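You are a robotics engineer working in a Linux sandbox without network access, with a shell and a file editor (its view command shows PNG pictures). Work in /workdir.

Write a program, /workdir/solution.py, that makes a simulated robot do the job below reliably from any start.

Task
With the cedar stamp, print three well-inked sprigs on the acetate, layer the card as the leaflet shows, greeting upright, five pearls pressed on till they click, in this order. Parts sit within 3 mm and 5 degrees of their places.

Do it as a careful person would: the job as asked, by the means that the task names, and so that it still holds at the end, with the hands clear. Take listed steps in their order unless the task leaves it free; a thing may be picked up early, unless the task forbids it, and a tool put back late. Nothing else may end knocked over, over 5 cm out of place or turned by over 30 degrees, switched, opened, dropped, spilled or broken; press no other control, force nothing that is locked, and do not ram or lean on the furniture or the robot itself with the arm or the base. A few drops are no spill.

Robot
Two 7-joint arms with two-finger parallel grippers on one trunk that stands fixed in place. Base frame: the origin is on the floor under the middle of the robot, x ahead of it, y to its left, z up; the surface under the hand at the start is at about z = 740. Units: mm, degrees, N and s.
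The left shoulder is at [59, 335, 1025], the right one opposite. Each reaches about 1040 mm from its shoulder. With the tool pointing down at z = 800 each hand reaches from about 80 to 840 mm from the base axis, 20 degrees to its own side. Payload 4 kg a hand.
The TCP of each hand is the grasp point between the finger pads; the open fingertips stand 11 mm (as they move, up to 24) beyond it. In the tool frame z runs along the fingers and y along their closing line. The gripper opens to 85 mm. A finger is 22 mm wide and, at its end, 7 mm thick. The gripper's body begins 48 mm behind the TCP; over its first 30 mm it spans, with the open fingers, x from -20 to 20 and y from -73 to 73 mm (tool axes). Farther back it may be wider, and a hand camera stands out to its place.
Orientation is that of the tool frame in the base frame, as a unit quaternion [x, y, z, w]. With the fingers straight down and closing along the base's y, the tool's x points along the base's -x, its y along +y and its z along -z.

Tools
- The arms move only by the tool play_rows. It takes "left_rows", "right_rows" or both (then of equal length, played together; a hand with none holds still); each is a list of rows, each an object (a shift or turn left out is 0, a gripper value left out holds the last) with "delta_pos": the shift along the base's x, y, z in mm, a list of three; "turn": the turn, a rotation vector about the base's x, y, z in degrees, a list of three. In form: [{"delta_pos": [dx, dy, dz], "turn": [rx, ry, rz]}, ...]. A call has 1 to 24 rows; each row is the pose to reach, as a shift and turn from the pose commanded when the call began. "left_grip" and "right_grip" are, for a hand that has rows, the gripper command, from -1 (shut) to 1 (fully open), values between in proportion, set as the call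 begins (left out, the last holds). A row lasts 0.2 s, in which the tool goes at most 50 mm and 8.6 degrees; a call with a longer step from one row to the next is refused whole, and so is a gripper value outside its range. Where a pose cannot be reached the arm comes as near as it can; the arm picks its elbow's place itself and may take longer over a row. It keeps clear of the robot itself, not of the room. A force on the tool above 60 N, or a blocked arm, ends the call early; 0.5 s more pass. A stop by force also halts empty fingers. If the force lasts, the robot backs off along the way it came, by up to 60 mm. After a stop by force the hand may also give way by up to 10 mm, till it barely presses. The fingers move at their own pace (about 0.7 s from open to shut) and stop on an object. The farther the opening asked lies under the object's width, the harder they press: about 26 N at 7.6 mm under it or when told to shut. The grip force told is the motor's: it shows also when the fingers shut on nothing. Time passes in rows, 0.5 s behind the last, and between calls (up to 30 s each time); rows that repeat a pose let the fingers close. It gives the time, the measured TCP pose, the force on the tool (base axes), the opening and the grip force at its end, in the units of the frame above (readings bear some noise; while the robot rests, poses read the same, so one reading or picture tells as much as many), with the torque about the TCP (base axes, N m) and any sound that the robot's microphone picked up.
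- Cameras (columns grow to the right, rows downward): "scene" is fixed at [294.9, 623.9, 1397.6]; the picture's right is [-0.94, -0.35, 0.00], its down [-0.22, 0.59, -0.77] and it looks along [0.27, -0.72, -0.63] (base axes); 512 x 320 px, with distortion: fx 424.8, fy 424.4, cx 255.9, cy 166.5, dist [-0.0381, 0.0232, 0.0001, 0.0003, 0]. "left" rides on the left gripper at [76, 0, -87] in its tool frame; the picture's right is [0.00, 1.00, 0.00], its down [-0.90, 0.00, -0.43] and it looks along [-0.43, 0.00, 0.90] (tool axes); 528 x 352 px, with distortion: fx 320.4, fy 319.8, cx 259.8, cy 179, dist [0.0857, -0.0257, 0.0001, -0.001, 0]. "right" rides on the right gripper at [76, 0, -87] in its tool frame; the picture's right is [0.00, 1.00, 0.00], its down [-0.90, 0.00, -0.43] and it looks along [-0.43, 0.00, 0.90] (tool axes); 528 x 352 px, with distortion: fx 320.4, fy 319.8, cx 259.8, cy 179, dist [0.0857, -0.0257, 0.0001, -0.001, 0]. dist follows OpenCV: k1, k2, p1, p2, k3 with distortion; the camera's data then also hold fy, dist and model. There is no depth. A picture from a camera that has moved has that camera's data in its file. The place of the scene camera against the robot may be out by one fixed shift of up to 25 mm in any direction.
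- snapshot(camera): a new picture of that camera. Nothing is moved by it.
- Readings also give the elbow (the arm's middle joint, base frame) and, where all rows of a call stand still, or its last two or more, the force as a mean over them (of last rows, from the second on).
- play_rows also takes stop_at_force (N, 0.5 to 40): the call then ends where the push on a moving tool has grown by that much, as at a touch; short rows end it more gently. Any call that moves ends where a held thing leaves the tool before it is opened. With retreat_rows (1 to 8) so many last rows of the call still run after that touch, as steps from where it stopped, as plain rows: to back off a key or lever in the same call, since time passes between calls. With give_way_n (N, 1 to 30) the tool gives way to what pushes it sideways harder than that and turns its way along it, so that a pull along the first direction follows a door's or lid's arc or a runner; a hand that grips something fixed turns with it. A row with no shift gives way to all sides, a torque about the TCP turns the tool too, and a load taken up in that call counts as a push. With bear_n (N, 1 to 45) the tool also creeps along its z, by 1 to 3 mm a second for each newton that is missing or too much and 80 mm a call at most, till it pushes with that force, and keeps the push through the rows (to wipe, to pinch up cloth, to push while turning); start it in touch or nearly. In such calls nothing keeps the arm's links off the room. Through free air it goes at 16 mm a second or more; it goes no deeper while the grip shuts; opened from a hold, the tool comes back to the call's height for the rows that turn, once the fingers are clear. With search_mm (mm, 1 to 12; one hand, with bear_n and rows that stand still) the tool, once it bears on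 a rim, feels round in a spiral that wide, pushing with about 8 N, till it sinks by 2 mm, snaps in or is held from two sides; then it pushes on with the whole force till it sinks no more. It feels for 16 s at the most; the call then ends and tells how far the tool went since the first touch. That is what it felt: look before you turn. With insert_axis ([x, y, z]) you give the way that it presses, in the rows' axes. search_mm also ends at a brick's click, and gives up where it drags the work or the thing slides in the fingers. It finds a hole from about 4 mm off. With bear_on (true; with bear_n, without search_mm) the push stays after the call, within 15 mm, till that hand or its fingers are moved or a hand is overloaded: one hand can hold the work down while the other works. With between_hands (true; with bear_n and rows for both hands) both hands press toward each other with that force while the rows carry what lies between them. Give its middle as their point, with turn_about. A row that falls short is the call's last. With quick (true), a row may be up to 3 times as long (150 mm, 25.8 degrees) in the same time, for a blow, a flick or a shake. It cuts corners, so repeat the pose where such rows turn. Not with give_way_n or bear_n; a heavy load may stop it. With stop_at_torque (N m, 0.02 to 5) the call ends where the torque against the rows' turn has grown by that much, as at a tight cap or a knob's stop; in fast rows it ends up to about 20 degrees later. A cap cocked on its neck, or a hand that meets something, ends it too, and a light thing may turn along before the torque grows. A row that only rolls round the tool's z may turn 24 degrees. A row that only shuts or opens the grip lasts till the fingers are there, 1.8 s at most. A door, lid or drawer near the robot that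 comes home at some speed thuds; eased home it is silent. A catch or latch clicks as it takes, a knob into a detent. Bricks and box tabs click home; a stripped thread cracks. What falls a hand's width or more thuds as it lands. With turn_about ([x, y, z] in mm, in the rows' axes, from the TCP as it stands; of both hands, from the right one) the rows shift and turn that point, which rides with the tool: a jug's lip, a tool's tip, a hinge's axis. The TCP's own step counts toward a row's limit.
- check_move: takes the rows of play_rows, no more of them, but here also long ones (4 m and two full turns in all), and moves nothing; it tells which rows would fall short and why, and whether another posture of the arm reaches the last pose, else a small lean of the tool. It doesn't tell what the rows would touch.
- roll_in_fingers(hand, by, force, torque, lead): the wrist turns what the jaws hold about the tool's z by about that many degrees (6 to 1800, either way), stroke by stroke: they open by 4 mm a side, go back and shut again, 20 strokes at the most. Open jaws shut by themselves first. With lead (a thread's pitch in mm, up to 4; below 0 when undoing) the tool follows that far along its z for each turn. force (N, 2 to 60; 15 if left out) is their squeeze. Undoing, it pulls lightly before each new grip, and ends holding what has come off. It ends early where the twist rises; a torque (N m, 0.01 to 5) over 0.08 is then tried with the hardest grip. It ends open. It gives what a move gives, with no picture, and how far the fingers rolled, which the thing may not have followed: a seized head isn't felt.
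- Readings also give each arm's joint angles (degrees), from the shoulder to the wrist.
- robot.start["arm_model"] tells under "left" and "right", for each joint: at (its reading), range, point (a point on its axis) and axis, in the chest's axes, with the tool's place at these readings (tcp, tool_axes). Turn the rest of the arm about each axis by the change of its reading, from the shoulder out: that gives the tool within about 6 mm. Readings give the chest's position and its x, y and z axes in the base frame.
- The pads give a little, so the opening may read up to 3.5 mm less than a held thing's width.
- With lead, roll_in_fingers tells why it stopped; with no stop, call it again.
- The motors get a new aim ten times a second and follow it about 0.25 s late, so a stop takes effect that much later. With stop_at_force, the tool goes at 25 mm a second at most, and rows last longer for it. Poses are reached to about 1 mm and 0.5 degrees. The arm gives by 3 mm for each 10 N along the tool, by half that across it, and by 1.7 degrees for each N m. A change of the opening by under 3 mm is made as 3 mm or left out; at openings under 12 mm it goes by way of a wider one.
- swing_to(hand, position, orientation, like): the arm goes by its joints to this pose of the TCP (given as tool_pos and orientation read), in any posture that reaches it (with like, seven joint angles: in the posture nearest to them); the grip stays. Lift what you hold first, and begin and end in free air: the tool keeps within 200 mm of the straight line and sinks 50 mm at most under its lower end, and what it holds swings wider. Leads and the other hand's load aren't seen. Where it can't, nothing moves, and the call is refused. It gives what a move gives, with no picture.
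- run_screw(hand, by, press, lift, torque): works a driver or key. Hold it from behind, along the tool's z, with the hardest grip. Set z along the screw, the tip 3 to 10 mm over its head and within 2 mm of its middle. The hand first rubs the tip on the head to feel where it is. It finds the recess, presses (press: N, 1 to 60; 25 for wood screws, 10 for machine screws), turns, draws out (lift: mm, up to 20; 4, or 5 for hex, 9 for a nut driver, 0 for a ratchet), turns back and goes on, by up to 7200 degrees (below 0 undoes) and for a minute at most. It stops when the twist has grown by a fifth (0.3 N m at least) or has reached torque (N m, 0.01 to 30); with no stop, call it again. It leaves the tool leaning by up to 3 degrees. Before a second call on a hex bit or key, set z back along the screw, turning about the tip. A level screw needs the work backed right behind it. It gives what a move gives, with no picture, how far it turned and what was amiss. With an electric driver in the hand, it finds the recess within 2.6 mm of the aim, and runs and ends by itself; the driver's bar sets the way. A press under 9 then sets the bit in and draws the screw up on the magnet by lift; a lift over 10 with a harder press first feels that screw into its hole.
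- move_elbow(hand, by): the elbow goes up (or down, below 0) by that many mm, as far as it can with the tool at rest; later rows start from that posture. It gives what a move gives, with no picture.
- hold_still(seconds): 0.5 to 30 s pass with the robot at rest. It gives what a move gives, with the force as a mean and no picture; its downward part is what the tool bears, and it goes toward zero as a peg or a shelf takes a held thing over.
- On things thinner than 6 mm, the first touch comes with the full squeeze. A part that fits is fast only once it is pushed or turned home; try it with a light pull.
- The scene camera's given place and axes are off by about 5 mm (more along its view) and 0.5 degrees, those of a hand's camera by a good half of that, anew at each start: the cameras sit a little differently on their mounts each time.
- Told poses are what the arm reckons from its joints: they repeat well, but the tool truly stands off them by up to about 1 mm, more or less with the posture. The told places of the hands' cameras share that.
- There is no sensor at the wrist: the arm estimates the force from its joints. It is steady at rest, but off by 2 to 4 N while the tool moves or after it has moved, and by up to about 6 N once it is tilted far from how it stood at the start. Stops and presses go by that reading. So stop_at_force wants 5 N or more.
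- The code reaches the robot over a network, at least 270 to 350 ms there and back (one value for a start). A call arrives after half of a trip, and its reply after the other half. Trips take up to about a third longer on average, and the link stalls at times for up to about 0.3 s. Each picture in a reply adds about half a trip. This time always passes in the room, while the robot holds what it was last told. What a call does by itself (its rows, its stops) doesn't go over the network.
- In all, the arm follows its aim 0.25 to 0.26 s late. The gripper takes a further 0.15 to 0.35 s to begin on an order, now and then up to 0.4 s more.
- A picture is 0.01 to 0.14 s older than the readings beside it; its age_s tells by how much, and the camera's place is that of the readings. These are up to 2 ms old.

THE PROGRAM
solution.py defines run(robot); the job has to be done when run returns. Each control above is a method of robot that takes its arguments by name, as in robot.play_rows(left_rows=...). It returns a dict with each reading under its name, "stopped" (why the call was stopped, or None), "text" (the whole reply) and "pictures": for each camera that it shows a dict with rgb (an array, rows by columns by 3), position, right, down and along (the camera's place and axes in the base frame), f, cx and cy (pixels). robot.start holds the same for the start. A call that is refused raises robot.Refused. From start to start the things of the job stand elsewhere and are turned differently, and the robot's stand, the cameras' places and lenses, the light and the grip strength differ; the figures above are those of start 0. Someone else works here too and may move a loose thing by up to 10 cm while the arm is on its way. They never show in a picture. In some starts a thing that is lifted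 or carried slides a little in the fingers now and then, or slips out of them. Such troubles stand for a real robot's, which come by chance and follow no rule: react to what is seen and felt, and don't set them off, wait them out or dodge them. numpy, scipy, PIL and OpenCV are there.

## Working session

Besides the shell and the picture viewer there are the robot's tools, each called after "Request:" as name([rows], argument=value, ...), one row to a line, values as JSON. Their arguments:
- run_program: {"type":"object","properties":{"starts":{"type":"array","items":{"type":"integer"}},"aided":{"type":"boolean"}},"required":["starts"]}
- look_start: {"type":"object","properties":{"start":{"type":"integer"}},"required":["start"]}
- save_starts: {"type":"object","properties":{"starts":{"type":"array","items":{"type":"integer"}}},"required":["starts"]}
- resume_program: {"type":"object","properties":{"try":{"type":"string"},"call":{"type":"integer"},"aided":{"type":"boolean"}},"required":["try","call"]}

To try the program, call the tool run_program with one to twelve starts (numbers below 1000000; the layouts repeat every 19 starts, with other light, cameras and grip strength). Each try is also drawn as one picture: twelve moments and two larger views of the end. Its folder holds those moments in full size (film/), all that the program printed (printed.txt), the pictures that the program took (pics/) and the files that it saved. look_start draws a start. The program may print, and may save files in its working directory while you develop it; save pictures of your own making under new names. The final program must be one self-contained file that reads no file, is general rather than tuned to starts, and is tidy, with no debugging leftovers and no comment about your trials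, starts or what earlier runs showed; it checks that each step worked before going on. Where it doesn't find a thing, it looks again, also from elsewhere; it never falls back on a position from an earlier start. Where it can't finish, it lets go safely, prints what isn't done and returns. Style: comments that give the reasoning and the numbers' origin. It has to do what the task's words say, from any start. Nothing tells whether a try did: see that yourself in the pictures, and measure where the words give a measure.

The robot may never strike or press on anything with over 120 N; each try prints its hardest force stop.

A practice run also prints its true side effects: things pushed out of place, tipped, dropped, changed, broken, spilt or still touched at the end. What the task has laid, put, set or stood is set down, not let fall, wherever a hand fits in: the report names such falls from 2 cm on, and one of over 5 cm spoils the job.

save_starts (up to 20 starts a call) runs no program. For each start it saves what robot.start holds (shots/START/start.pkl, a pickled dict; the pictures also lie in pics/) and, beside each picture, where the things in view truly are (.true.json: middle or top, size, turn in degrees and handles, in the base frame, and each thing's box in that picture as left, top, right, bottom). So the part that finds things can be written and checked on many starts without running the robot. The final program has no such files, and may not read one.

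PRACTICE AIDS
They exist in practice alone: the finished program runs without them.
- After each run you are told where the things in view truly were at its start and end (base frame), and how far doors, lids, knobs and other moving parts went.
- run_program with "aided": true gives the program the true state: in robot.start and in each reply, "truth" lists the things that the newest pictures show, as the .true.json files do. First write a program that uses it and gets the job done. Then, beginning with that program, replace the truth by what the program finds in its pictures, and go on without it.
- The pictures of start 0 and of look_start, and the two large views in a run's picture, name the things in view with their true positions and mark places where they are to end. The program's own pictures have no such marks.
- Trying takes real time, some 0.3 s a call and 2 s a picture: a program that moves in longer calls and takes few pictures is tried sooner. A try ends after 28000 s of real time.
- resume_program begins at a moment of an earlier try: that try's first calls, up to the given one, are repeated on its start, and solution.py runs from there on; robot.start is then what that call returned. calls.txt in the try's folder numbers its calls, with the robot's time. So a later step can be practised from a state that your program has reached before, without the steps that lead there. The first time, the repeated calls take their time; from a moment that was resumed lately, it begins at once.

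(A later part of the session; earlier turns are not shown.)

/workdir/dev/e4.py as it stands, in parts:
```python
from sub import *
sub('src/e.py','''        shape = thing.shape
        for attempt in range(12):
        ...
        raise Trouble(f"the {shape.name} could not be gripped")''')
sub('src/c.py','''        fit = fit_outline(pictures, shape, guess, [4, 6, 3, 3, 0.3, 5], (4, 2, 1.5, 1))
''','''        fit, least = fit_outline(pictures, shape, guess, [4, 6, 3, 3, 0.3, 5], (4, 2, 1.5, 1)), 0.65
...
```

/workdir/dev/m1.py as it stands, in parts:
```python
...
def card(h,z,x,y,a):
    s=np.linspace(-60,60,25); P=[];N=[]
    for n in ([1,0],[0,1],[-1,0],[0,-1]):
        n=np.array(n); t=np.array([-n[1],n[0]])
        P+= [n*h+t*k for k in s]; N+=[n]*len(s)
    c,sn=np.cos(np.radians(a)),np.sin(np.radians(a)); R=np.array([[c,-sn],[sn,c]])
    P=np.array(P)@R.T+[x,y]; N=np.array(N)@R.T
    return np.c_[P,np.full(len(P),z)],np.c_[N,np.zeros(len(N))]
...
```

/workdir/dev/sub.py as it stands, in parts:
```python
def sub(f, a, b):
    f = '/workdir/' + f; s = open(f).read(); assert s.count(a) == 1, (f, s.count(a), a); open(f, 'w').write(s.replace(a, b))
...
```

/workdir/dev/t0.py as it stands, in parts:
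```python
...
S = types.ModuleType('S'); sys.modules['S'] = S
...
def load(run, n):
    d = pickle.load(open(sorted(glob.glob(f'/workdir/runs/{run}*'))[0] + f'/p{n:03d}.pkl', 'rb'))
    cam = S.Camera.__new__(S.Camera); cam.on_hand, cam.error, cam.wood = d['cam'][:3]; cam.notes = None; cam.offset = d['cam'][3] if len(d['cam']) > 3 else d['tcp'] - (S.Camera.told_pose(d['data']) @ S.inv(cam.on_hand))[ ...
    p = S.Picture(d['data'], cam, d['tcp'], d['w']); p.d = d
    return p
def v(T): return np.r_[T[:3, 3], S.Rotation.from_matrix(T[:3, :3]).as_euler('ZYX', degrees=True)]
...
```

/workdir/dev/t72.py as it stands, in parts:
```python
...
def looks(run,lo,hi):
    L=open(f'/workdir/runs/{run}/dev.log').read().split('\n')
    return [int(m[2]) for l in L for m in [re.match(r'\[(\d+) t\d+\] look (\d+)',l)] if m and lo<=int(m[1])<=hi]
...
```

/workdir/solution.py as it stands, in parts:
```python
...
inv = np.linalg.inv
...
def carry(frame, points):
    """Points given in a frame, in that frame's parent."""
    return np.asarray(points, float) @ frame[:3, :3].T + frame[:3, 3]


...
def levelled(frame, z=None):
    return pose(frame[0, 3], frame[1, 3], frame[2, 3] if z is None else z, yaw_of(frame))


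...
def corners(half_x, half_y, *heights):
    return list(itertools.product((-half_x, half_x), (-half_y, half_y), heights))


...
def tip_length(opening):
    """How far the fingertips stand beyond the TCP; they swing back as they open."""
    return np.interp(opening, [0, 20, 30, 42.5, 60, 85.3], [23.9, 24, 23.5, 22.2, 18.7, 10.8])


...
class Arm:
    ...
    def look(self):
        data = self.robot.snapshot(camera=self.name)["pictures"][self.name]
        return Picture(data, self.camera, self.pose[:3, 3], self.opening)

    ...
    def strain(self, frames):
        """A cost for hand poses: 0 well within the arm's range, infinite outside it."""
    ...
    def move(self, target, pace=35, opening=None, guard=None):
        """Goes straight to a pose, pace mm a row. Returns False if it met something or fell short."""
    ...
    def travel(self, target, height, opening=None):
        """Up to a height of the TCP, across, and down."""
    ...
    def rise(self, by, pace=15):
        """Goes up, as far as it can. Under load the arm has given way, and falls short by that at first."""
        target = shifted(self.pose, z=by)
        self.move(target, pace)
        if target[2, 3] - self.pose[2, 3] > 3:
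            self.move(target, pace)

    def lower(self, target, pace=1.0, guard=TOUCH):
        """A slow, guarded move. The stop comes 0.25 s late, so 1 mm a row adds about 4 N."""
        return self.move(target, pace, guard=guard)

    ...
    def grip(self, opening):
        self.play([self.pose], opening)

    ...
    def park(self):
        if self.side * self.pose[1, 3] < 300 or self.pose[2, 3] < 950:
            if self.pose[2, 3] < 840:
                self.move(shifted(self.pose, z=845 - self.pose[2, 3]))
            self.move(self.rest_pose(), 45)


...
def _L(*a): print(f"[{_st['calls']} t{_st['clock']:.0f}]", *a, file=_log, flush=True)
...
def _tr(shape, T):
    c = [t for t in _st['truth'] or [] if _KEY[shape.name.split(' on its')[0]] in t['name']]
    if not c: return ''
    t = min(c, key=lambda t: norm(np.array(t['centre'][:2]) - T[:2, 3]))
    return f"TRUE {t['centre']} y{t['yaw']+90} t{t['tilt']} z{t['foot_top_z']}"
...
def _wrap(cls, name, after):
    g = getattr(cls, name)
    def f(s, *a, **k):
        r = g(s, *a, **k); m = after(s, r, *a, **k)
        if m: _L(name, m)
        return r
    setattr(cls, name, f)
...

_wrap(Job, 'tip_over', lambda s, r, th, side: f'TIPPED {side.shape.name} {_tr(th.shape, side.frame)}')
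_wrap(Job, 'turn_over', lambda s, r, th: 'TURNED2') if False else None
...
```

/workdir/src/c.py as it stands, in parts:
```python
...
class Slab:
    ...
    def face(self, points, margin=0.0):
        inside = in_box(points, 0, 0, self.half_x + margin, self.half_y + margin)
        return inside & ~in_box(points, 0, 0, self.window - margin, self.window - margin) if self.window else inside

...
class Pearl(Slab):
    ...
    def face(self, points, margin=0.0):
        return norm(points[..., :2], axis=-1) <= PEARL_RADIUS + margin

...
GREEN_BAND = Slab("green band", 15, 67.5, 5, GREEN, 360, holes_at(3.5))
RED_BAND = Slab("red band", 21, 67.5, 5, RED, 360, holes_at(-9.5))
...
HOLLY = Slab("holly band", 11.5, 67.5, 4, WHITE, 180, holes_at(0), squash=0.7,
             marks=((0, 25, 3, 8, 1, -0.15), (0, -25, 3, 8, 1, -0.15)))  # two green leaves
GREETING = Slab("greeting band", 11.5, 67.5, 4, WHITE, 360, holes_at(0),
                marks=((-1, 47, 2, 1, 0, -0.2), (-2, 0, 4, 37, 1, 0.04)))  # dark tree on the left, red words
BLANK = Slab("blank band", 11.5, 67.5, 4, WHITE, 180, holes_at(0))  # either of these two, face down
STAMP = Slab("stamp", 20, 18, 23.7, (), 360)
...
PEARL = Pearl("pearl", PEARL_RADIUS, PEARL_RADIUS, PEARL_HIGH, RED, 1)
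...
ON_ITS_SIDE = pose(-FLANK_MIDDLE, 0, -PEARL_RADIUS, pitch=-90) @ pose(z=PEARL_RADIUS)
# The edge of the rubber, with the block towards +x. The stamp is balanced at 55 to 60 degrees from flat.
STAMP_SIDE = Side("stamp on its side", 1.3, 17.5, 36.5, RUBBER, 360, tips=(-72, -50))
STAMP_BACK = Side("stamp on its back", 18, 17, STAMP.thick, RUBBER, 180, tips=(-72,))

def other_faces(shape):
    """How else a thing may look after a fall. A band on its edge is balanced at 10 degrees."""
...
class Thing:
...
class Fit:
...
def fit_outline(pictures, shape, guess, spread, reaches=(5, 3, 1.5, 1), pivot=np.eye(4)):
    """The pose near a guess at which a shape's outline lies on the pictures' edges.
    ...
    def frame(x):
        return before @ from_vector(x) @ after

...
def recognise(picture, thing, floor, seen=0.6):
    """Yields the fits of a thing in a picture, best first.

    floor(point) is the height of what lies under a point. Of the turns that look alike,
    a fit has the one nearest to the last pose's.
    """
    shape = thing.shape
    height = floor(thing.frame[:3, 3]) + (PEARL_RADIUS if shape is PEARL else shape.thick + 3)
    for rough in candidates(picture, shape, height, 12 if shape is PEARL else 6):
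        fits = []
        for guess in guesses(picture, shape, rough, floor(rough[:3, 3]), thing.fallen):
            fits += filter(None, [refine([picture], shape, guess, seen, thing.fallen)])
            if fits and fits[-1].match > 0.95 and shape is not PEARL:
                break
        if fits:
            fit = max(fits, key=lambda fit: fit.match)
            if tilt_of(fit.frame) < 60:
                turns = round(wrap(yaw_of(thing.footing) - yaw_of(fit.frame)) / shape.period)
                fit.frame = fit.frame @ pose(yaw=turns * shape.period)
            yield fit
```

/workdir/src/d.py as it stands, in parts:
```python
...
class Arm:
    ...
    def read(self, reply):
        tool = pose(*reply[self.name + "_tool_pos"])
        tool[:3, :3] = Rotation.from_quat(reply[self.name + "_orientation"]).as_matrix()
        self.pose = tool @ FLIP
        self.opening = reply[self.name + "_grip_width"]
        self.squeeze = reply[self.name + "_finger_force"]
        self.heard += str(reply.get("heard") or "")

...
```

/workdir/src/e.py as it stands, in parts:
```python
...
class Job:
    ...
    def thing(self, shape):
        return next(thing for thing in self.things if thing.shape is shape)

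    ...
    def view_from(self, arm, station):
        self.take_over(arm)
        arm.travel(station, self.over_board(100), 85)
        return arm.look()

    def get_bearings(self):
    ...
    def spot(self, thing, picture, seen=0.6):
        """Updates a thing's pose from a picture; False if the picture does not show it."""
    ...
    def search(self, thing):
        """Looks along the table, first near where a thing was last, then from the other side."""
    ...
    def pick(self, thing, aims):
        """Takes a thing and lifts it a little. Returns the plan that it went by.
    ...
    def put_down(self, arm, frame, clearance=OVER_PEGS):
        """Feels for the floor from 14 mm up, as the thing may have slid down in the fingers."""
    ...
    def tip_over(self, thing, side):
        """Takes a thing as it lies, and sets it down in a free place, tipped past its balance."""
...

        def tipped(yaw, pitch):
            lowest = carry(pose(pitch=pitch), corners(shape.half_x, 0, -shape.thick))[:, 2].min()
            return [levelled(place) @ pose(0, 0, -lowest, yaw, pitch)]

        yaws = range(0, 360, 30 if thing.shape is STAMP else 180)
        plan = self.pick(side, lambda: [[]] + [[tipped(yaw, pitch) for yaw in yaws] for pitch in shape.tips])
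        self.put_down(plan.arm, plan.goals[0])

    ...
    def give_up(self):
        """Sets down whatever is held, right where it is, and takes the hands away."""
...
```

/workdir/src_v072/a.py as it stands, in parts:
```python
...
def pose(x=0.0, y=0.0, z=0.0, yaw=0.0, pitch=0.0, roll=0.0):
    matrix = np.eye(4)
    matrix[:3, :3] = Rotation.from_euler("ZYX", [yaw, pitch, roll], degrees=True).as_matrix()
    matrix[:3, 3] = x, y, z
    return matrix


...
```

```bash
cd /workdir; for s in 7 10; do echo == $s; grep -v '  \. \| look [0-9]\|SEARCHED\|put_down\|spot stamp True\|look_closer stamp True\|close_on => True' runs/074_start$s/dev.log | sed -n '/get_bearings/,$p' | cut -c1-200; done
```

```text
== 7
[37 t86] get_bearings [] unknown
[47 t116] pick stamp left cost 3.7 open 48.0 hold [  3.3    0.02 -15.     0.12  20.12   0.16] sq 28.7 goal [ 667.73  244.91  763.88 -172.1    72.      0.  ]
[53 t131] STAGED 0 50 335 207.9036469795442
[100 t222] spot stamp on its side True [ 679.88  248.26  776.99 -170.17    0.01   -1.23] m0.00 s1.00 TRUE [670.0, 245.0, 760.0] y-81.0 t90 z[740.0, 780.0]
[102 t227] spot stamp on its side False [ 679.88  248.26  776.99 -170.17    0.01   -1.23] m0.72 s1.00 TRUE [670.0, 245.0, 760.0] y-81.0 t90 z[740.0, 780.0]
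[104 t235] look_closer stamp on its side False [ 679.88  248.26  776.99 -170.17    0.01   -1.23] m0.00 s1.00 TRUE [670.0, 245.0, 760.0] y-81.0 t90 z[740.0, 780.0]
[108 t243] pick stamp on its side left cost 4.4 open 56.0 hold [  16.13   -0.46  -13.25 -179.7   -20.1    -0.11] sq 28.2 goal [669.46 162.74 757.87 -88.75 -72.     0.  ]
[114 t257] tip_over TIPPED stamp on its side TRUE [671.0, 148.0, 758.0] y2.0 t0 z[746.0, 770.0]
[126 t282] pick stamp left cost 0.0 open 48.0 hold [  0.05  -0.22 -11.67  -0.17  -0.2   -0.11] sq 28.2 goal [669.46 162.74 769.05 -88.75   0.     0.  ]
[132 t293] RECOVERED TRUE [670.0, 161.0, 758.0] y2.0 t0 z[746.0, 770.0]
[141 t316] pick stamp left cost 5.5 open 52.0 hold [  2.87  -0.11 -13.66 -89.98  -0.34 -19.93] sq 28.6 goal [572.94 201.46 767.98 166.42  -0.   -72.  ]
[148 t336] STAGED 1 -45 292 186.42354973528424
[152 t344] spot stamp on its side True [ 577.46  215.3   781.37 -103.8     0.      0.3 ] m1.00 s1.00 TRUE [575.0, 206.0, 764.0] y256.0 t90 z[746.0, 782.0]
[155 t351] spot stamp on its side True [ 577.28  217.48  781.79 -103.54    0.01    0.26] m1.00 s1.00 TRUE [575.0, 206.0, 764.0] y256.0 t90 z[746.0, 782.0]
[157 t355] look_closer stamp on its side True [ 576.98  216.55  779.38 -103.66    0.      0.  ] m0.99 s1.00 TRUE [575.0, 206.0, 764.0] y256.0 t90 z[746.0, 782.0]
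[161 t364] pick stamp on its side left cost 0.0 open 56.0 hold [-11.57   0.06  -5.65  -0.01  -0.14   0.18] sq 29.1 goal [669.46 162.74 786.37  90.    48.    -0.  ]
[168 t381] STAGED BACK
[259 t614] spot stamp on its back True [669.95 171.51 769.4   -0.12   0.03  -3.11] m0.96 s1.00 TRUE [671.0, 172.0, 758.0] y90.0 t180 z[746.0, 770.0]
[259 t614] NOT RECOVERED the stamp on its back lies out of reach
[260 t618] END cpu 106.78542335
== 10
[42 t101] get_bearings [] unknown
[52 t126] pick stamp left cost 3.7 open 48.0 hold [  3.38   0.15 -15.43  -0.02  20.29  -0.26] sq 25.1 goal [670.56 294.76 764.48  83.81  72.     0.  ]
[59 t143] STAGED 0 50 335 103.81392321113998
[106 t230] spot stamp on its side True [668.17 281.7  774.95  84.18   0.09   1.72] m0.75 s1.00 TRUE [670.0, 292.0, 760.0] y174.0 t90 z[740.0, 780.0]
[109 t239] spot stamp on its side False [668.17 281.7  774.95  84.18   0.09   1.72] m0.47 s1.00 TRUE [670.0, 292.0, 760.0] y174.0 t90 z[740.0, 780.0]
[111 t247] look_closer stamp on its side False [668.17 281.7  774.95  84.18   0.09   1.72] m0.93 s1.00 TRUE [670.0, 292.0, 760.0] y174.0 t90 z[740.0, 780.0]
[115 t255] pick stamp on its side left cost 3.7 open 56.0 hold [ 15.95  -0.27 -14.02 179.86 -20.38   0.32] sq 25.2 goal [670.34 214.18 758.41 -89.15 -72.    -0.  ]
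[122 t273] tip_over TIPPED stamp on its side TRUE [671.0, 201.0, 758.0] y0.0 t0 z[746.0, 770.0]
[134 t297] pick stamp left cost 0.0 open 48.0 hold [ -0.22   0.36 -11.44   0.05   0.16   0.16] sq 25.5 goal [670.34 214.18 769.6  -89.15   0.     0.  ]
[140 t307] RECOVERED TRUE [670.0, 216.0, 758.0] y1.0 t0 z[746.0, 770.0]
[148 t322] pick stamp left cost 3.7 open 48.0 hold [  2.98   0.73 -15.19   0.45  20.44   0.41] sq 25.1 goal [ 720.56  299.72  764.48 -159.48   72.      0.  ]
[154 t335] STAGED 1 100 340 220.52457666596922
[178 t412] spot stamp on its side True [ 734.28  300.72  778.12 -160.91    0.04    2.67] m0.00 s1.00 TRUE [723.0, 302.0, 760.0] y-70.0 t90 z[740.0, 780.0]
[180 t417] spot stamp on its side True [ 736.07  298.8   777.78 -159.05   -0.03    2.35] m0.75 s1.00 TRUE [723.0, 302.0, 760.0] y-70.0 t90 z[740.0, 780.0]
[182 t420] look_closer stamp on its side True [ 736.67  298.15  778.47 -158.61   -0.05    2.58] m0.76 s1.00 TRUE [723.0, 302.0, 760.0] y-70.0 t90 z[740.0, 780.0]
[186 t428] pick stamp on its side left cost 0.0 open 56.0 hold [-11.9   -0.48  -5.46  -0.07   0.21  -0.05] sq 24.5 goal [670.34 214.18 786.97  90.    48.    -0.  ]
[192 t442] STAGED BACK
[283 t670] spot stamp on its back True [670.17 221.59 769.86 -87.99   0.14  -7.5 ] m0.60 s1.00 TRUE [670.0, 222.0, 758.0] y-1.0 t180 z[746.0, 770.0]
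[285 t672] spot stamp on its back True [670.21 222.3  769.7  -84.51   0.72  -7.68] m0.66 s1.00 TRUE [670.0, 222.0, 758.0] y-1.0 t180 z[746.0, 770.0]
[287 t676] look_closer stamp on its back False [670.21 222.3  769.7  -84.51   0.72  -7.68] m0.61 s1.00 TRUE [670.0, 222.0, 758.0] y-1.0 t180 z[746.0, 770.0]
[291 t685] pick stamp on its back left cost 5.4 open 48.0 hold [  3.51  -0.17 -12.37 179.91 -20.48  -0.37] sq 24.8 goal [670.34 214.18 770.34 -89.15 -72.    -0.  ]
[297 t697] tip_over TIPPED stamp on its back TRUE [673.0, 207.0, 766.0] y179.0 t90 z[746.0, 786.0]
[346 t796] spot stamp on its side True [670.41 217.88 784.22 -89.95  -0.     1.6 ] m1.00 s1.00 TRUE [673.0, 207.0, 766.0] y179.0 t90 z[746.0, 786.0]
[348 t800] spot stamp on its side False [670.41 217.88 784.22 -89.95  -0.     1.6 ] m0.00 s1.00 TRUE [673.0, 207.0, 766.0] y179.0 t90 z[746.0, 786.0]
[350 t808] look_closer stamp on its side False [670.41 217.88 784.22 -89.95  -0.     1.6 ] m0.94 s1.00 TRUE [673.0, 207.0, 766.0] y179.0 t90 z[746.0, 786.0]
[354 t817] pick stamp on its side left cost 3.7 open 56.0 hold [  15.99    0.65  -13.88 -179.82  -20.04   -0.09] sq 24.6 goal [670.34 214.18 758.41 -89.15 -72.    -0.  ]
[360 t830] tip_over TIPPED stamp on its side TRUE [671.0, 198.0, 758.0] y180.0 t0 z[746.0, 770.0]
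[371 t848] pick stamp left cost 0.0 open 48.0 hold [ -0.21   0.33 -11.5    0.07  -0.08   0.08] sq 24.8 goal [670.34 214.18 769.6  -89.15   0.     0.  ]
[378 t865] RECOVERED TRUE [670.0, 215.0, 758.0] y1.0 t0 z[746.0, 770.0]
[387 t880] pick stamp left cost 3.7 open 48.0 hold [  2.81   0.56 -15.16   0.05  19.95   0.29] sq 25.0 goal [540.43 159.88 771.48 104.73  72.     0.  ]
[394 t897] STAGED 2 -80 200 124.72993581191342
[449 t1013] spot stamp on its side True [553.83 147.14 782.69 104.3    0.05  -0.67] m0.53 s1.00 TRUE [543.0, 155.0, 767.0] y195.0 t90 z[747.0, 787.0]
[452 t1022] spot stamp on its side False [553.83 147.14 782.69 104.3    0.05  -0.67] m0.50 s1.00 TRUE [543.0, 155.0, 767.0] y195.0 t90 z[747.0, 787.0]
[454 t1029] look_closer stamp on its side False [553.83 147.14 782.69 104.3    0.05  -0.67] m0.75 s1.00 TRUE [543.0, 155.0, 767.0] y195.0 t90 z[747.0, 787.0]
[458 t1038] pick stamp on its side left cost 3.7 open 56.0 hold [  16.07   -0.5   -14.16 -179.88  -20.25    0.22] sq 24.7 goal [670.34 214.18 758.41 -89.15 -72.    -0.  ]
[465 t1055] tip_over TIPPED stamp on its side TRUE [670.0, 200.0, 758.0] y1.0 t0 z[746.0, 770.0]
[477 t1079] pick stamp left cost 0.0 open 48.0 hold [  0.71  -0.12 -11.56   0.08  -0.26  -0.17] sq 24.4 goal [670.34 214.18 769.6  -89.15   0.     0.  ]
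[483 t1091] RECOVERED TRUE [671.0, 211.0, 758.0] y1.0 t0 z[746.0, 770.0]
[491 t1104] pick stamp left cost 3.7 open 48.0 hold [  2.64  -0.2  -15.55  -0.14  20.29  -0.24] sq 24.7 goal [650.58 319.78 764.48  98.77  72.    -0.  ]
[498 t1122] STAGED 3 30 360 118.77294034880119
[545 t1208] spot stamp on its side True [652.65 305.18 774.55  99.4    0.22   3.  ] m0.97 s1.00 TRUE [651.0, 316.0, 760.0] y188.0 t90 z[740.0, 780.0]
[548 t1217] spot stamp on its side False [652.65 305.18 774.55  99.4    0.22   3.  ] m0.69 s1.00 TRUE [651.0, 316.0, 760.0] y188.0 t90 z[740.0, 780.0]
[550 t1224] look_closer stamp on its side False [652.65 305.18 774.55  99.4    0.22   3.  ] m0.86 s1.00 TRUE [651.0, 316.0, 760.0] y188.0 t90 z[740.0, 780.0]
[555 t1235] pick stamp on its side left cost 3.7 open 56.0 hold [ 16.41  -0.1  -13.91 179.94 -20.05   0.09] sq 24.8 goal [670.34 214.18 758.41 -89.15 -72.    -0.  ]
[562 t1252] tip_over TIPPED stamp on its side TRUE [670.0, 202.0, 758.0] y1.0 t0 z[746.0, 770.0]
[574 t1276] pick stamp left cost 0.0 open 48.0 hold [ -0.36  -0.39 -11.12  -0.11   0.03   0.02] sq 24.5 goal [670.34 214.18 769.6  -89.15   0.     0.  ]
[580 t1288] RECOVERED TRUE [671.0, 211.0, 758.0] y1.0 t0 z[746.0, 770.0]
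[580 t1288] END cpu 189.765496883
```

```bash
cd /workdir/dev; grep ' look [0-9]' ../runs/074_start10/dev.log | grep '^\[28[3-7]'; grep ' look [0-9]' ../runs/074_start7/dev.log | grep '^\[259'; cat > t87.py <<'E'
from t0 import *
import re,dataclasses
for run,calls,T in (('074_start10',(283,285,287),S.pose(670,222,769.7,-91)),('074_start7',(259,),S.pose(670.5,172,769.5,0))):
    L=open(f'/workdir/runs/{run}/dev.log').read()
    for c in calls:
        n=int(re.search(rf'\[{c} t\d+\] look (\d+)',L).group(1)); p=load(run,n)
        for hx,hy in ((18,17),(17.5,15.5),(17.5,16.5),(17,17),(17,16),(17.5,17.5),(17,15)):
            sh=dataclasses.replace(S.STAMP_BACK,half_x=hx,half_y=hy)
            f=S.fit_outline([p],sh,T,[4,6,.3,.3,.3,5],(4,2,1.5,1)); print(run,n,hx,hy,v(f.frame),round(f.match,2))
E
python t87.py
```

```text
[283 t670] look 90 left
[285 t672] look 91 left
[287 t676] look 92 left
[259 t614] look 80 left
074_start10 90 18 17 [670.51 221.73 769.69 -89.66   0.19  -0.1 ] 0.71
074_start10 90 17.5 15.5 [670.12 221.65 769.76 -89.97   0.11  -0.02] 1.0
074_start10 90 17.5 16.5 [670.12 221.11 769.68 -89.3    0.15  -0.08] 0.73
074_start10 90 17 17 [670.15 219.66 769.61 -89.65  -0.01  -0.09] 0.72
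074_start10 90 17 16 [670.13 220.59 769.71 -89.79   0.03  -0.02] 0.76
074_start10 90 17.5 17.5 [668.27 221.66 769.75 -89.75   0.14  -0.06] 0.9
074_start10 90 17 15 [670.1  221.61 769.79 -89.96   0.12   0.  ] 1.0
074_start10 91 18 17 [670.97 222.36 769.59 -90.82   0.46   0.06] 0.74
074_start10 91 17.5 15.5 [669.76 222.11 769.71 -90.88   0.57   0.06] 1.0
074_start10 91 17.5 16.5 [668.45 222.13 769.85 -90.99   0.32   0.03] 0.74
074_start10 91 17 17 [670.75 220.94 769.48 -90.41   0.06  -0.01] 0.68
074_start10 91 17 16 [669.71 220.92 769.47 -90.77   0.04   0.05] 0.76
074_start10 91 17.5 17.5 [672.16 222.06 769.86 -90.67   0.3   -0.03] 0.85
074_start10 91 17 15 [669.8  221.88 769.91 -90.89   0.55   0.01] 1.0
074_start10 92 18 17 [671.07 222.07 769.54 -90.9    0.74   0.21] 0.89
074_start10 92 17.5 15.5 [669.86 221.32 769.73 -91.04   0.38   0.09] 0.75
074_start10 92 17.5 16.5 [668.54 221.49 769.99 -90.82   0.53   0.04] 0.71
074_start10 92 17 17 [670.95 220.5  769.5  -91.25   0.01   0.11] 0.69
074_start10 92 17 16 [669.72 220.42 769.38 -90.99  -0.09   0.1 ] 0.74
074_start10 92 17.5 17.5 [672.28 221.46 769.96 -91.16   0.56   0.1 ] 0.78
074_start10 92 17 15 [669.94 220.74 770.07 -90.96   0.14  -0.09] 0.73
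074_start7 80 18 17 [669.89 171.43 769.49   0.13  -0.06  -0.17] 0.96
074_start7 80 17.5 15.5 [669.95 171.34 769.55   0.07   0.01   0.14] 0.95
074_start7 80 17.5 16.5 [669.97 171.4  769.53   0.35  -0.06  -0.12] 0.91
074_start7 80 17 17 [671.09 171.43 769.48   0.21  -0.03  -0.12] 0.75
074_start7 80 17 16 [670.38 171.35 769.54   0.69  -0.01  -0.01] 0.83
074_start7 80 17.5 17.5 [669.97 172.07 769.5   -0.09  -0.07  -0.16] 0.56
074_start7 80 17 15 [670.08 171.26 769.58   0.84   0.03   0.18] 0.92
```

```bash
cd /workdir/dev; cat > e5.py <<'E'
from sub import *
sub('src/c.py','"stamp on its side", 1.3, 17.5,','"stamp on its side", 1.3, 16.5,')
sub('src/c.py','"stamp on its back", 18, 17,','"stamp on its back", 17.5, 15.5,')
sub('src/c.py','''# The edge of the rubber, with the block towards +x. The stamp is balanced at 55 to 60 degrees from flat.
''','''# The rubber's edge, with the block towards +x, at the mean of its sizes on a long and a short
# side; and the rubber's face. The stamp is balanced at 55 to 60 degrees from flat.
''')
sub('src/c.py','12 if shape is PEARL else 6','12 if shape in (PEARL, STAMP_SIDE) else 6')
sub('src/e.py','''        def tipped(yaw, pitch):
            lowest = carry(pose(pitch=pitch), corners(shape.half_x, 0, -shape.thick))[:, 2].min()
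            return [levelled(place) @ pose(0, 0, -lowest, yaw, pitch)]

        yaws = range(0, 360, 30 if thing.shape is STAMP else 180)
        plan = self.pick(side, lambda: [[]] + [[tipped(yaw, pitch) for yaw in yaws] for pitch in shape.tips])
''','''        def choices(pitch):
            lowest = carry(pose(pitch=pitch), corners(shape.half_x, 0, -shape.thick))[:, 2].min()
            return [[levelled(place) @ pose(0, 0, -lowest, yaw, pitch) @ pose(yaw=turn)]
                    for yaw in range(0, 360, 30 if thing.shape is STAMP else 180)
                    for turn in range(0, 360, shape.period)]

        plan = self.pick(side, lambda: [[], *map(choices, shape.tips)])
''')
E
python e5.py
cat > x_edge.py <<'E'

_wrap(Job, 'tip_over', lambda s, r, th, side: f'TIPPED {side.shape.name} {_tr(th.shape, side.frame)}')
def _stage(J, band, place):
    sh = band.shape; edge = other_faces(sh)[-1]
    G = J.pick(band, lambda: [[[]]]).arm; T = next(a for a in J.arms if a is not G)
    G.rise(150, 25)
    G.travel(pose(500, 0, 980, 0, 0, -G.side * 45) @ pose(yaw=180), 0)
    B = G.pose @ G.hold
    Sd = max((B @ pose(s * sh.half_x, 0, -sh.thick / 2, 0, s * 90) for s in (1, -1)), key=lambda f: f[2, 2])
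    along = carry(inv(Sd) @ G.pose, (0, 0, -tip_length(G.opening)))[1]
    tg = min((Sd @ pose(0, along - np.copysign(44, along), -9, y) @ pose(z=tip_length(5)) for y in (90, -90)), key=lambda f: f[0, 0])
    T.travel(tg @ pose(z=70), 0, 28); T.lower(tg, 3); T.grip(0); _L('TAKER', T.opening, T.squeeze)
    th = Thing(edge, Sd); T.held, T.hold = th, inv(T.pose) @ Sd
    G.held = None; G.grip(sh.width + 24); G.move(G.pose @ pose(z=70)); G.park()
    goal = min((levelled(place, place[2, 3] + edge.thick) @ pose(yaw=y) for y in (0, 180)), key=lambda f: T.strain(f @ inv(T.hold)))
    J.put_down(T, goal)
    band.known, band.fallen, band.frame = False, True, levelled(goal)
    _L('STAGED', sh.name, _tr(sh, goal)); return Thing(edge, band.frame, fallen=True)
def _run(robot):
    J = Job(robot); J.get_bearings(); J.strength = 28
    for shape, place in _PLAN:
        band = J.thing(shape); home = band.frame
        J.spare_place = lambda th: J.card.frame @ pose(-10, 0, th.shape.thick)
        try:
            side = _stage(J, band, J.board @ place)
            J.tip_over(band, side); band.frame = pose(*side.frame[:3, 3], 0)
            J.view_from(J.arms[0], J.board @ pose(z=170, yaw=90)); _L('AFTER', _tr(shape, band.frame))
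            if shape.marks:
                blank = Thing(BLANK, band.frame, fallen=True); p = J.arms[0].look()
                band = band if J.spot(band, p) else blank if J.spot(blank, p) else None
                _L('FACE', band and band.shape.name)
            arm = J.pick(band, lambda: [[], [[home], [home @ pose(yaw=180)]]]); J.put_down(arm.arm, arm.goals[0]); band.known = False
            _L('RECOVERED', shape.name)
        except Trouble as t:
            _L('NOT RECOVERED', t); J.give_up()
_PLAN = [(GREEN_BAND, pose(84, -60, 0, -2)), (GREETING, pose(-40, 104, 0, 85)), (HOLLY, pose(-90, -20, 0, 3)), (RED_BAND, pose(20, -105, 0, 92))]
E
cd ..; ./build.sh dev; cat dev/x_edge.py >> solution.py
```

```text
1944 solution.py
```

Request:
run_program(starts=[6], aided=true)

```text
start 6: the program crashed; ended at 196 s after 84 calls; force stops 0; side effects: none; picture: runs/075_start6/film.png
truly, at the start (base frame, mm): cedar stamp middle [670.0, 265.0, 758.0], turned -90.0 degrees; framed acetate window middle [540.0, 210.0, 750.0], turned -90.0 degrees; red ribbon band middle [660.0, -190.0, 757.0], turned -90.0 degrees; green spacer band middle [738.0, -190.0, 757.0], turned -90.0 degrees; gold card frame middle [540.0, -190.0, 757.0], turned -90.0 degrees; cream greeting band middle [495.0, 10.0, 757.0], turned -90.0 degrees; white holly band middle [742.0, 10.0, 761.0], turned -90.0 degrees; large red pearl middle [740.0, 140.0, 754.0], turned -90.0 degrees; large red pearl middle [675.0, 140.0, 754.0], turned -90.0 degrees; large red pearl middle [740.0, 198.0, 754.0], turned -90.0 degrees; large red pearl middle [675.0, 198.0, 754.0], turned -90.0 degrees; large red pearl middle [740.0, 256.0, 754.0], turned -90.0 degrees; music paper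 card back middle [620.0, 10.0, 764.0], turned -90.0 degrees; card project board middle [620.0, 10.0, 755.0], turned -90.0 degrees; green ink pad middle [565.0, 390.0, 748.0], turned -90.0 degrees
truly, at the end (base frame, mm): cedar stamp middle [670.0, 265.0, 758.0], turned -90.0 degrees; framed acetate window middle [540.0, 210.0, 750.0], turned -90.0 degrees; green spacer band middle [644.0, -50.0, 753.0], turned -125.0 degrees; cream greeting band middle [581.0, 114.0, 757.0], turned -5.0 degrees; white holly band middle [742.0, 10.0, 761.0], turned -90.0 degrees; large red pearl middle [740.0, 140.0, 754.0], turned -90.0 degrees; large red pearl middle [675.0, 140.0, 754.0], turned -90.0 degrees; large red pearl middle [740.0, 198.0, 754.0], turned -90.0 degrees; large red pearl middle [675.0, 198.0, 754.0], turned -90.0 degrees; large red pearl middle [740.0, 256.0, 754.0], turned -90.0 degrees; music paper card back middle [620.0, 10.0, 764.0], turned -90.0 degrees; card project board middle [620.0, 10.0, 755.0], turned -90.0 degrees; card leaflet middle [924.0, -6.0, 873.0], turned -91.0 degrees
Traceback (most recent call last):
  File "solution.py", line 1941, in run
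    try: _run(_R(robot))
         ~~~~^^^^^^^^^^^
  File "solution.py", line 1970, in _run
    J.tip_over(band, side); band.frame = pose(*side.frame[:3, 3], 0)
    ~~~~~~~~~~^^^^^^^^^^^^
  File "solution.py", line 1876, in f
    r = g(s, *a, **k); m = after(s, r, *a, **k)
  File "solution.py", line 1505, in tip_over
    plan = self.pick(side, lambda: [[], *map(choices, shape.tips)])
  File "solution.py", line 1876, in f
    r = g(s, *a, **k); m = after(s, r, *a, **k)
  File "solution.py", line 1412, in pick
    self.search(thing)
    ~~~~~~~~~~~^^^^^^^
  File "solution.py", line 1876, in f
    r = g(s, *a, **k); m = after(s, r, *a, **k)
  File "solution.py", line 1907, in _search2
    if th.fallen: _P(open(f"job{_st['calls']:04d}.pkl", 'wb')).dump(s)
                  ~~~~~~~~~~~~~~~~~~~~~~~~~~~~~~~~~~~~~~~~~~~~~~~~~^^^
AttributeError: Can't get local object '_run.<locals>.<lambda>'
```

```bash
cd /workdir; grep -v '  \. \| look [0-9]\|SEARCHED\|put_down\|close_on => True' runs/075_start6/dev.log | sed -n '/get_bearings/,$p' | cut -c1-200
```

```text
[41 t94] get_bearings [] unknown
[44 t102] spot green band True [ 738.35 -190.64  760.82   -0.2     0.69    0.28] m0.99 s1.00 TRUE [738.0, -190.0, 757.0] y0.0 t0 z[755.0, 760.0]
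[46 t106] look_closer green band True [ 738.37 -190.71  760.83   -0.2     0.      0.  ] m1.00 s1.00 TRUE [738.0, -190.0, 757.0] y0.0 t0 z[755.0, 760.0]
[50 t113] pick green band right cost 0.6 open 42.0 hold [ -0.01  -0.26 -18.47  89.97   0.08   0.08] sq 20.1 goal 
[56 t130] TAKER 5.3 31.7
[61 t142] NOT RECOVERED the green band on its edge slipped out of the fingers
[64 t150] spot greeting band True [495.13   9.93 758.12  -0.12   0.15   0.49] m1.00 s1.00 TRUE [495.0, 10.0, 757.0] y0.0 t0 z[755.0, 759.0]
[66 t154] look_closer greeting band True [495.07   9.77 758.41  -0.12   0.     0.  ] m1.00 s1.00 TRUE [495.0, 10.0, 757.0] y0.0 t0 z[755.0, 759.0]
[70 t161] pick greeting band left cost 0.0 open 35.0 hold [  0.31  -0.59 -19.19 -89.72   0.24   0.08] sq 20.4 goal 
[76 t178] TAKER 4.0 31.4
[84 t196] STAGED greeting band TRUE [581.0, 114.0, 757.0] y85.0 t90 z[746.0, 769.0]
[84 t196] Traceback (most recent call last):
  File "solution.py", line 1941, in run
    try: _run(_R(robot))
         ~~~~^^^^^^^^^^^
  File "solution.py", line 1970, in _run
    J.tip_over(band, side); band.frame = pose(*side.frame[:3, 3], 0)
    ~~~~~~~~~~^^^^^^^^^^^^
  File "solution.py", line 1876, in f
    r = g(s, *a, **k); m = after(s, r, *a, **k)
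  File "solution.py", line 1505, in tip_over
    plan = self.pick(side, lambda: [[], *map(choices, shape.tips)])
  File "solution.py", line 1876, in f
    r = g(s, *a, **k); m = after(s, r, *a, **k)
  File "solution.py", line 1412, in pick
    self.search(thing)
    ~~~~~~~~~~~^^^^^^^
  File "solution.py", line 1876, in f
    r = g(s, *a, **k); m = after(s, r, *a, **k)
  File "solution.py", line 1907, in _search2
    if th.fallen: _P(open(f"job{_st['calls']:04d}.pkl", 'wb')).dump(s)
                  ~~~~~~~~~~~~~~~~~~~~~~~~~~~~~~~~~~~~~~~~~~~~~~~~~^^^
AttributeError: Can't get local object '_run.<locals>.<lambda>'
```

```bash
cd /workdir; ls; cat build.sh; cat dev/hook.py; cat dev/x_edge.py; wc -l src/*.py
```

```text
build.sh
dev
pics
runs
shots
solution.py
src
src_v020
src_v029
src_v036
src_v049
src_v054
src_v058
src_v062
src_v063
src_v067
src_v070
src_v072
start0
summ.py
#!/bin/sh
cd /workdir; cat src/[a-g].py > solution.py
[ "$1" = dev ] && cat dev/hook.py >> solution.py
python -c "import ast;ast.parse(open('solution.py').read())" && wc -l solution.py


# ======================= development wrapper
import pickle as _pk, time as _time, traceback as _tb
import warnings; warnings.simplefilter('ignore', UserWarning)
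np.set_printoptions(suppress=True, precision=2, linewidth=200)
_log = open('dev.log', 'w'); _st = {'n': 0, 'truth': None, 'calls': 0, 'clock': 0}
def _L(*a): print(f"[{_st['calls']} t{_st['clock']:.0f}]", *a, file=_log, flush=True)
_KEY = {'blank band':' band','card back':'card back','green band':'green spacer','red band':'red ribbon','acetate window':'acetate','gold frame':'gold','holly band':'holly','greeting band':'greeting','stamp':'stamp','ink pad':'ink pad','pearl':'pearl'}
def _tr(shape, T):
    c = [t for t in _st['truth'] or [] if _KEY[shape.name.split(' on its')[0]] in t['name']]
    if not c: return ''
    t = min(c, key=lambda t: norm(np.array(t['centre'][:2]) - T[:2, 3]))
    return f"TRUE {t['centre']} y{t['yaw']+90} t{t['tilt']} z{t['foot_top_z']}"
class _R:
    def __init__(s, r): s.r = r; s.start = r.start; s.Refused = r.Refused
    def __getattr__(s, k):
        def f(**kw):
            o = getattr(s.r, k)(**kw); _st['calls'] += 1
            if o.get('truth'): _st['truth'] = o['truth']
            _st['clock'] = o.get('clock', _st['clock']); _st['o'] = o
            if k == 'play_rows':
                h = 'left' if 'left_rows' in kw else 'right'
                ex = [l[:150] for l in o['text'].split('\n') if not l.startswith(('left_', 'right_', 'chest', 'clock')) and 'joints allow' not in l]
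                _L('  .', h[0], len(kw[h + '_rows']), {a: b for a, b in kw.items() if 'rows' not in a} or '', o[h + '_tool_pos'], 'F', o[h + '_contact_force'], 'w', o[h + '_grip_width'], o[h + '_finger_force'], 'J7', o[h + '_joint angles'][6], ex or '')
            return o
        return f
_look = Arm.look
def _look2(s):
    p = _look(s); _st['n'] += 1
    _pk.dump({'data': _st['o']['pictures'][s.name], 'arm': s.name, 'tcp': s.pose[:3, 3], 'w': s.opening, 'cam': (s.camera.on_hand, s.camera.error, s.camera.wood, s.camera.offset), 'held': s.held and s.held.shape.name, 'hold': s.hold, 'truth': _st['o'].get('truth'), 'card': _st['job'].card.frame, 'things': [(t.shape.name, t.frame, t.known, t.fallen) for t in _st['job'].things]}, open(f"p{_st['n']:03d}.pkl", 'wb'))
    _L('look', _st['n'], s.name); return p
Arm.look = _look2
def _wrap(cls, name, after):
    g = getattr(cls, name)
    def f(s, *a, **k):
        r = g(s, *a, **k); m = after(s, r, *a, **k)
        if m: _L(name, m)
        return r
    setattr(cls, name, f)
_last = {}
def _keep(name, owner=None):
    g = getattr(owner, name) if owner else globals()[name]
    def f(*a, **k):
        r = g(*a, **k); _last[name] = r; _last['n' + name] = _last.get('n' + name, 0) + 1; return r
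    setattr(owner, name, f) if owner else globals().__setitem__(name, f)
_keep('fit_outline'); _keep('fit', Pattern)
def _q(n): f = _last.get(n); return f'm{f.match:.2f} s{f.seen:.2f}' if f else ''
def _v(T): return np.r_[T[:3, 3], Rotation.from_matrix(T[:3, :3]).as_euler('ZYX', degrees=True)]
_wrap(Job, 'get_bearings', lambda s, r: str([(t.shape.name) for t in s.things if not t.known]) + ' unknown')
_wrap(Job, 'view_from', lambda s, r, *a: None)
_wrap(Job, 'spot', lambda s, r, th, p, *a: (r or a) and f"{th.shape.name} {r} {_v(th.frame)} {_q('fit' if th.shape is STAMP else 'fit_outline')} {_tr(th.shape, th.frame)}")
_wrap(Job, 'calibrate_on_card', lambda s, r, arm: f"{arm.name} err {arm.camera.error} card {_v(s.card.frame)} wood {np.exp(arm.camera.wood)} spots {len(arm.camera.notes.spots)}")
_wrap(Job, 'track_card', lambda s, r, p: f"{r} {_v(s.card.frame)} {_q('fit')} {_tr(CARD, s.card.frame)}")
_wrap(Job, 'measure_hold', lambda s, r, arm, p: f"{arm.held.shape.name} {r} {_v(arm.hold)} {_q('fit' if arm.held.shape is STAMP else 'fit_outline')} n{_last.get('nfit_outline')} at {_v(p.hand @ arm.hold)[:4]} {_tr(arm.held.shape, p.hand @ arm.hold)}")
_wrap(Job, 'plan', lambda s, r, th, c, m=False: None)
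_wrap(Job, 'pick', lambda s, r, th, c: f"{th.shape.name} {r.arm.name} cost {r.cost:.1f} open {r.opening} hold {_v(r.arm.hold)} sq {r.arm.squeeze} goal {_v(r.goals[0]) if r.goals else ''}")
_wrap(Job, 'look_closer', lambda s, r, th, ps: f"{th.shape.name} {r} {_v(th.frame)} {_q('fit' if th.shape is STAMP else 'fit_outline')} {_tr(th.shape, th.frame)}")
_wrap(Job, 'is_seated', lambda s, r, p, th, pl: f"{th.shape.name} {r} {_v(inv(s.card.frame @ pl) @ th.frame)} {_q('fit_outline')} {_tr(th.shape, th.frame)}")
for _n in ('hangs_level', 'thread', 'press_pearl', 'ink', 'press_sprig', 'learn_label', 'close_on'): _wrap(Job, _n, lambda s, r, *a: f"=> {r}")
_wrap(Job, 'push_clear', lambda s, r, th, lim: f'PUSH {r} {lim:.1f} {_v(th.frame)}')
_wrap(Job, 'turn_over', lambda s, r, th: f'TURNED {_v(th.frame)} {_tr(th.shape, th.frame)}')
_SH = {s.name: s for s in list(globals().values()) if isinstance(s, Slab)}
class _P(_pk.Pickler):
    def persistent_id(s, o): return o.name if isinstance(o, Slab) and _SH.get(o.name) is o else 'robot' if isinstance(o, _R) else 'refused' if isinstance(o, type) and issubclass(o, Exception) else ('class', o.__name__) if isinstance(o, type) and globals().get(o.__name__) is o and o.__module__ == Job.__module__ else None
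_srch = Job.search
def _search2(s, th):
    if th.fallen: _P(open(f"job{_st['calls']:04d}.pkl", 'wb')).dump(s)
    return _srch(s, th)
Job.search = _search2
def _resume(robot, path):
    class U(_pk.Unpickler):
        def persistent_load(s, k): return robot if k == 'robot' else robot.Refused if k == 'refused' else globals()[k[1]] if isinstance(k, tuple) else _SH[k]
    J = _st['job'] = U(open(path, 'rb')).load(); [a.read(robot.start) for a in J.arms]
    return J
_wrap(Job, 'search', lambda s, r, th: 'SEARCHED ' + th.shape.name)
_sp = shows_print
def shows_print(picture, frame):
    points = grid(19, 16, 0.5); colours, seen = picture.colours(carry(frame, points)); w = colours[..., 1] + colours[..., 2]
    qs = [seen & in_box(points, x, y, 10, 10) for x in (-10, 10) for y in (-10, 10)]
    r = _sp(picture, frame); _L('print', r, seen.mean(), 100 * np.array([w[q & (sprig(points, 1) > 0.5)].mean() - np.median(w[q & (sprig(points, 2) < 0.3)]) for q in qs])); return r
_wrap(Arm, 'settle', lambda s, r, *a, **k: not r and '=> False')
_wrap(Job, 'put_down', lambda s, r, arm, T, *a: f'PUT DOWN {_v(T)}')
_init = Job.__init__
def _init2(s, r): _st['job'] = s; _init(s, r)
Job.__init__ = _init2
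_DROP = {}; _dropped = {}; _rng = np.random.default_rng()
_play = Arm.play
def _play2(s, frames, opening=None, guard=None):
    if s.held and not guard and opening is None and s.held.shape.name in _DROP and gap(s.pose, frames[-1])[0] > 8:
        p, most = _DROP[s.held.shape.name]
        hit = np.nonzero(_rng.random(len(frames)) < p)[0]
        if len(hit) and _dropped.get(id(s.held), 0) < most:
            _dropped[id(s.held)] = _dropped.get(id(s.held), 0) + 1; k = int(hit[0]); t = s.held
            if k > 1: _play(s, frames[:k - 1])
            try: _play(s, frames[max(k - 1, 0):k + 2], s.opening + 5); _play(s, [s.pose])
            finally: _L('FORCED DROP', t.shape.name, _v(s.pose @ s.hold))
    return _play(s, frames, opening, guard)
Arm.play = _play2
_run = run
def run(robot):
    try: _run(_R(robot))
    except Exception: _L(_tb.format_exc()); raise
    _L('END cpu', _time.process_time())
_wrap(Job, 'look_past_stamp', lambda s, r, arm, th: f'{th.shape.name} moved {r:.2f}')

_wrap(Job, 'tip_over', lambda s, r, th, side: f'TIPPED {side.shape.name} {_tr(th.shape, side.frame)}')
def _stage(J, band, place):
    sh = band.shape; edge = other_faces(sh)[-1]
    G = J.pick(band, lambda: [[[]]]).arm; T = next(a for a in J.arms if a is not G)
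    G.rise(150, 25)
    G.travel(pose(500, 0, 980, 0, 0, -G.side * 45) @ pose(yaw=180), 0)
    B = G.pose @ G.hold
    Sd = max((B @ pose(s * sh.half_x, 0, -sh.thick / 2, 0, s * 90) for s in (1, -1)), key=lambda f: f[2, 2])
    along = carry(inv(Sd) @ G.pose, (0, 0, -tip_length(G.opening)))[1]
    tg = min((Sd @ pose(0, along - np.copysign(44, along), -9, y) @ pose(z=tip_length(5)) for y in (90, -90)), key=lambda f: f[0, 0])
    T.travel(tg @ pose(z=70), 0, 28); T.lower(tg, 3); T.grip(0); _L('TAKER', T.opening, T.squeeze)
    th = Thing(edge, Sd); T.held, T.hold = th, inv(T.pose) @ Sd
    G.held = None; G.grip(sh.width + 24); G.move(G.pose @ pose(z=70)); G.park()
    goal = min((levelled(place, place[2, 3] + edge.thick) @ pose(yaw=y) for y in (0, 180)), key=lambda f: T.strain(f @ inv(T.hold)))
    J.put_down(T, goal)
    band.known, band.fallen, band.frame = False, True, levelled(goal)
    _L('STAGED', sh.name, _tr(sh, goal)); return Thing(edge, band.frame, fallen=True)
def _run(robot):
    J = Job(robot); J.get_bearings(); J.strength = 28
    for shape, place in _PLAN:
        band = J.thing(shape); home = band.frame
        J.spare_place = lambda th: J.card.frame @ pose(-10, 0, th.shape.thick)
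        try:
            side = _stage(J, band, J.board @ place)
            J.tip_over(band, side); band.frame = pose(*side.frame[:3, 3], 0)
            J.view_from(J.arms[0], J.board @ pose(z=170, yaw=90)); _L('AFTER', _tr(shape, band.frame))
            if shape.marks:
                blank = Thing(BLANK, band.frame, fallen=True); p = J.arms[0].look()
                band = band if J.spot(band, p) else blank if J.spot(blank, p) else None
                _L('FACE', band and band.shape.name)
            arm = J.pick(band, lambda: [[], [[home], [home @ pose(yaw=180)]]]); J.put_down(arm.arm, arm.goals[0]); band.known = False
            _L('RECOVERED', shape.name)
        except Trouble as t:
            _L('NOT RECOVERED', t); J.give_up()
_PLAN = [(GREEN_BAND, pose(84, -60, 0, -2)), (GREETING, pose(-40, 104, 0, 85)), (HOLLY, pose(-90, -20, 0, 3)), (RED_BAND, pose(20, -105, 0, 92))]
  127 src/a.py
  115 src/b.py
  538 src/c.py
  168 src/d.py
  891 src/e.py
 1839 total
```

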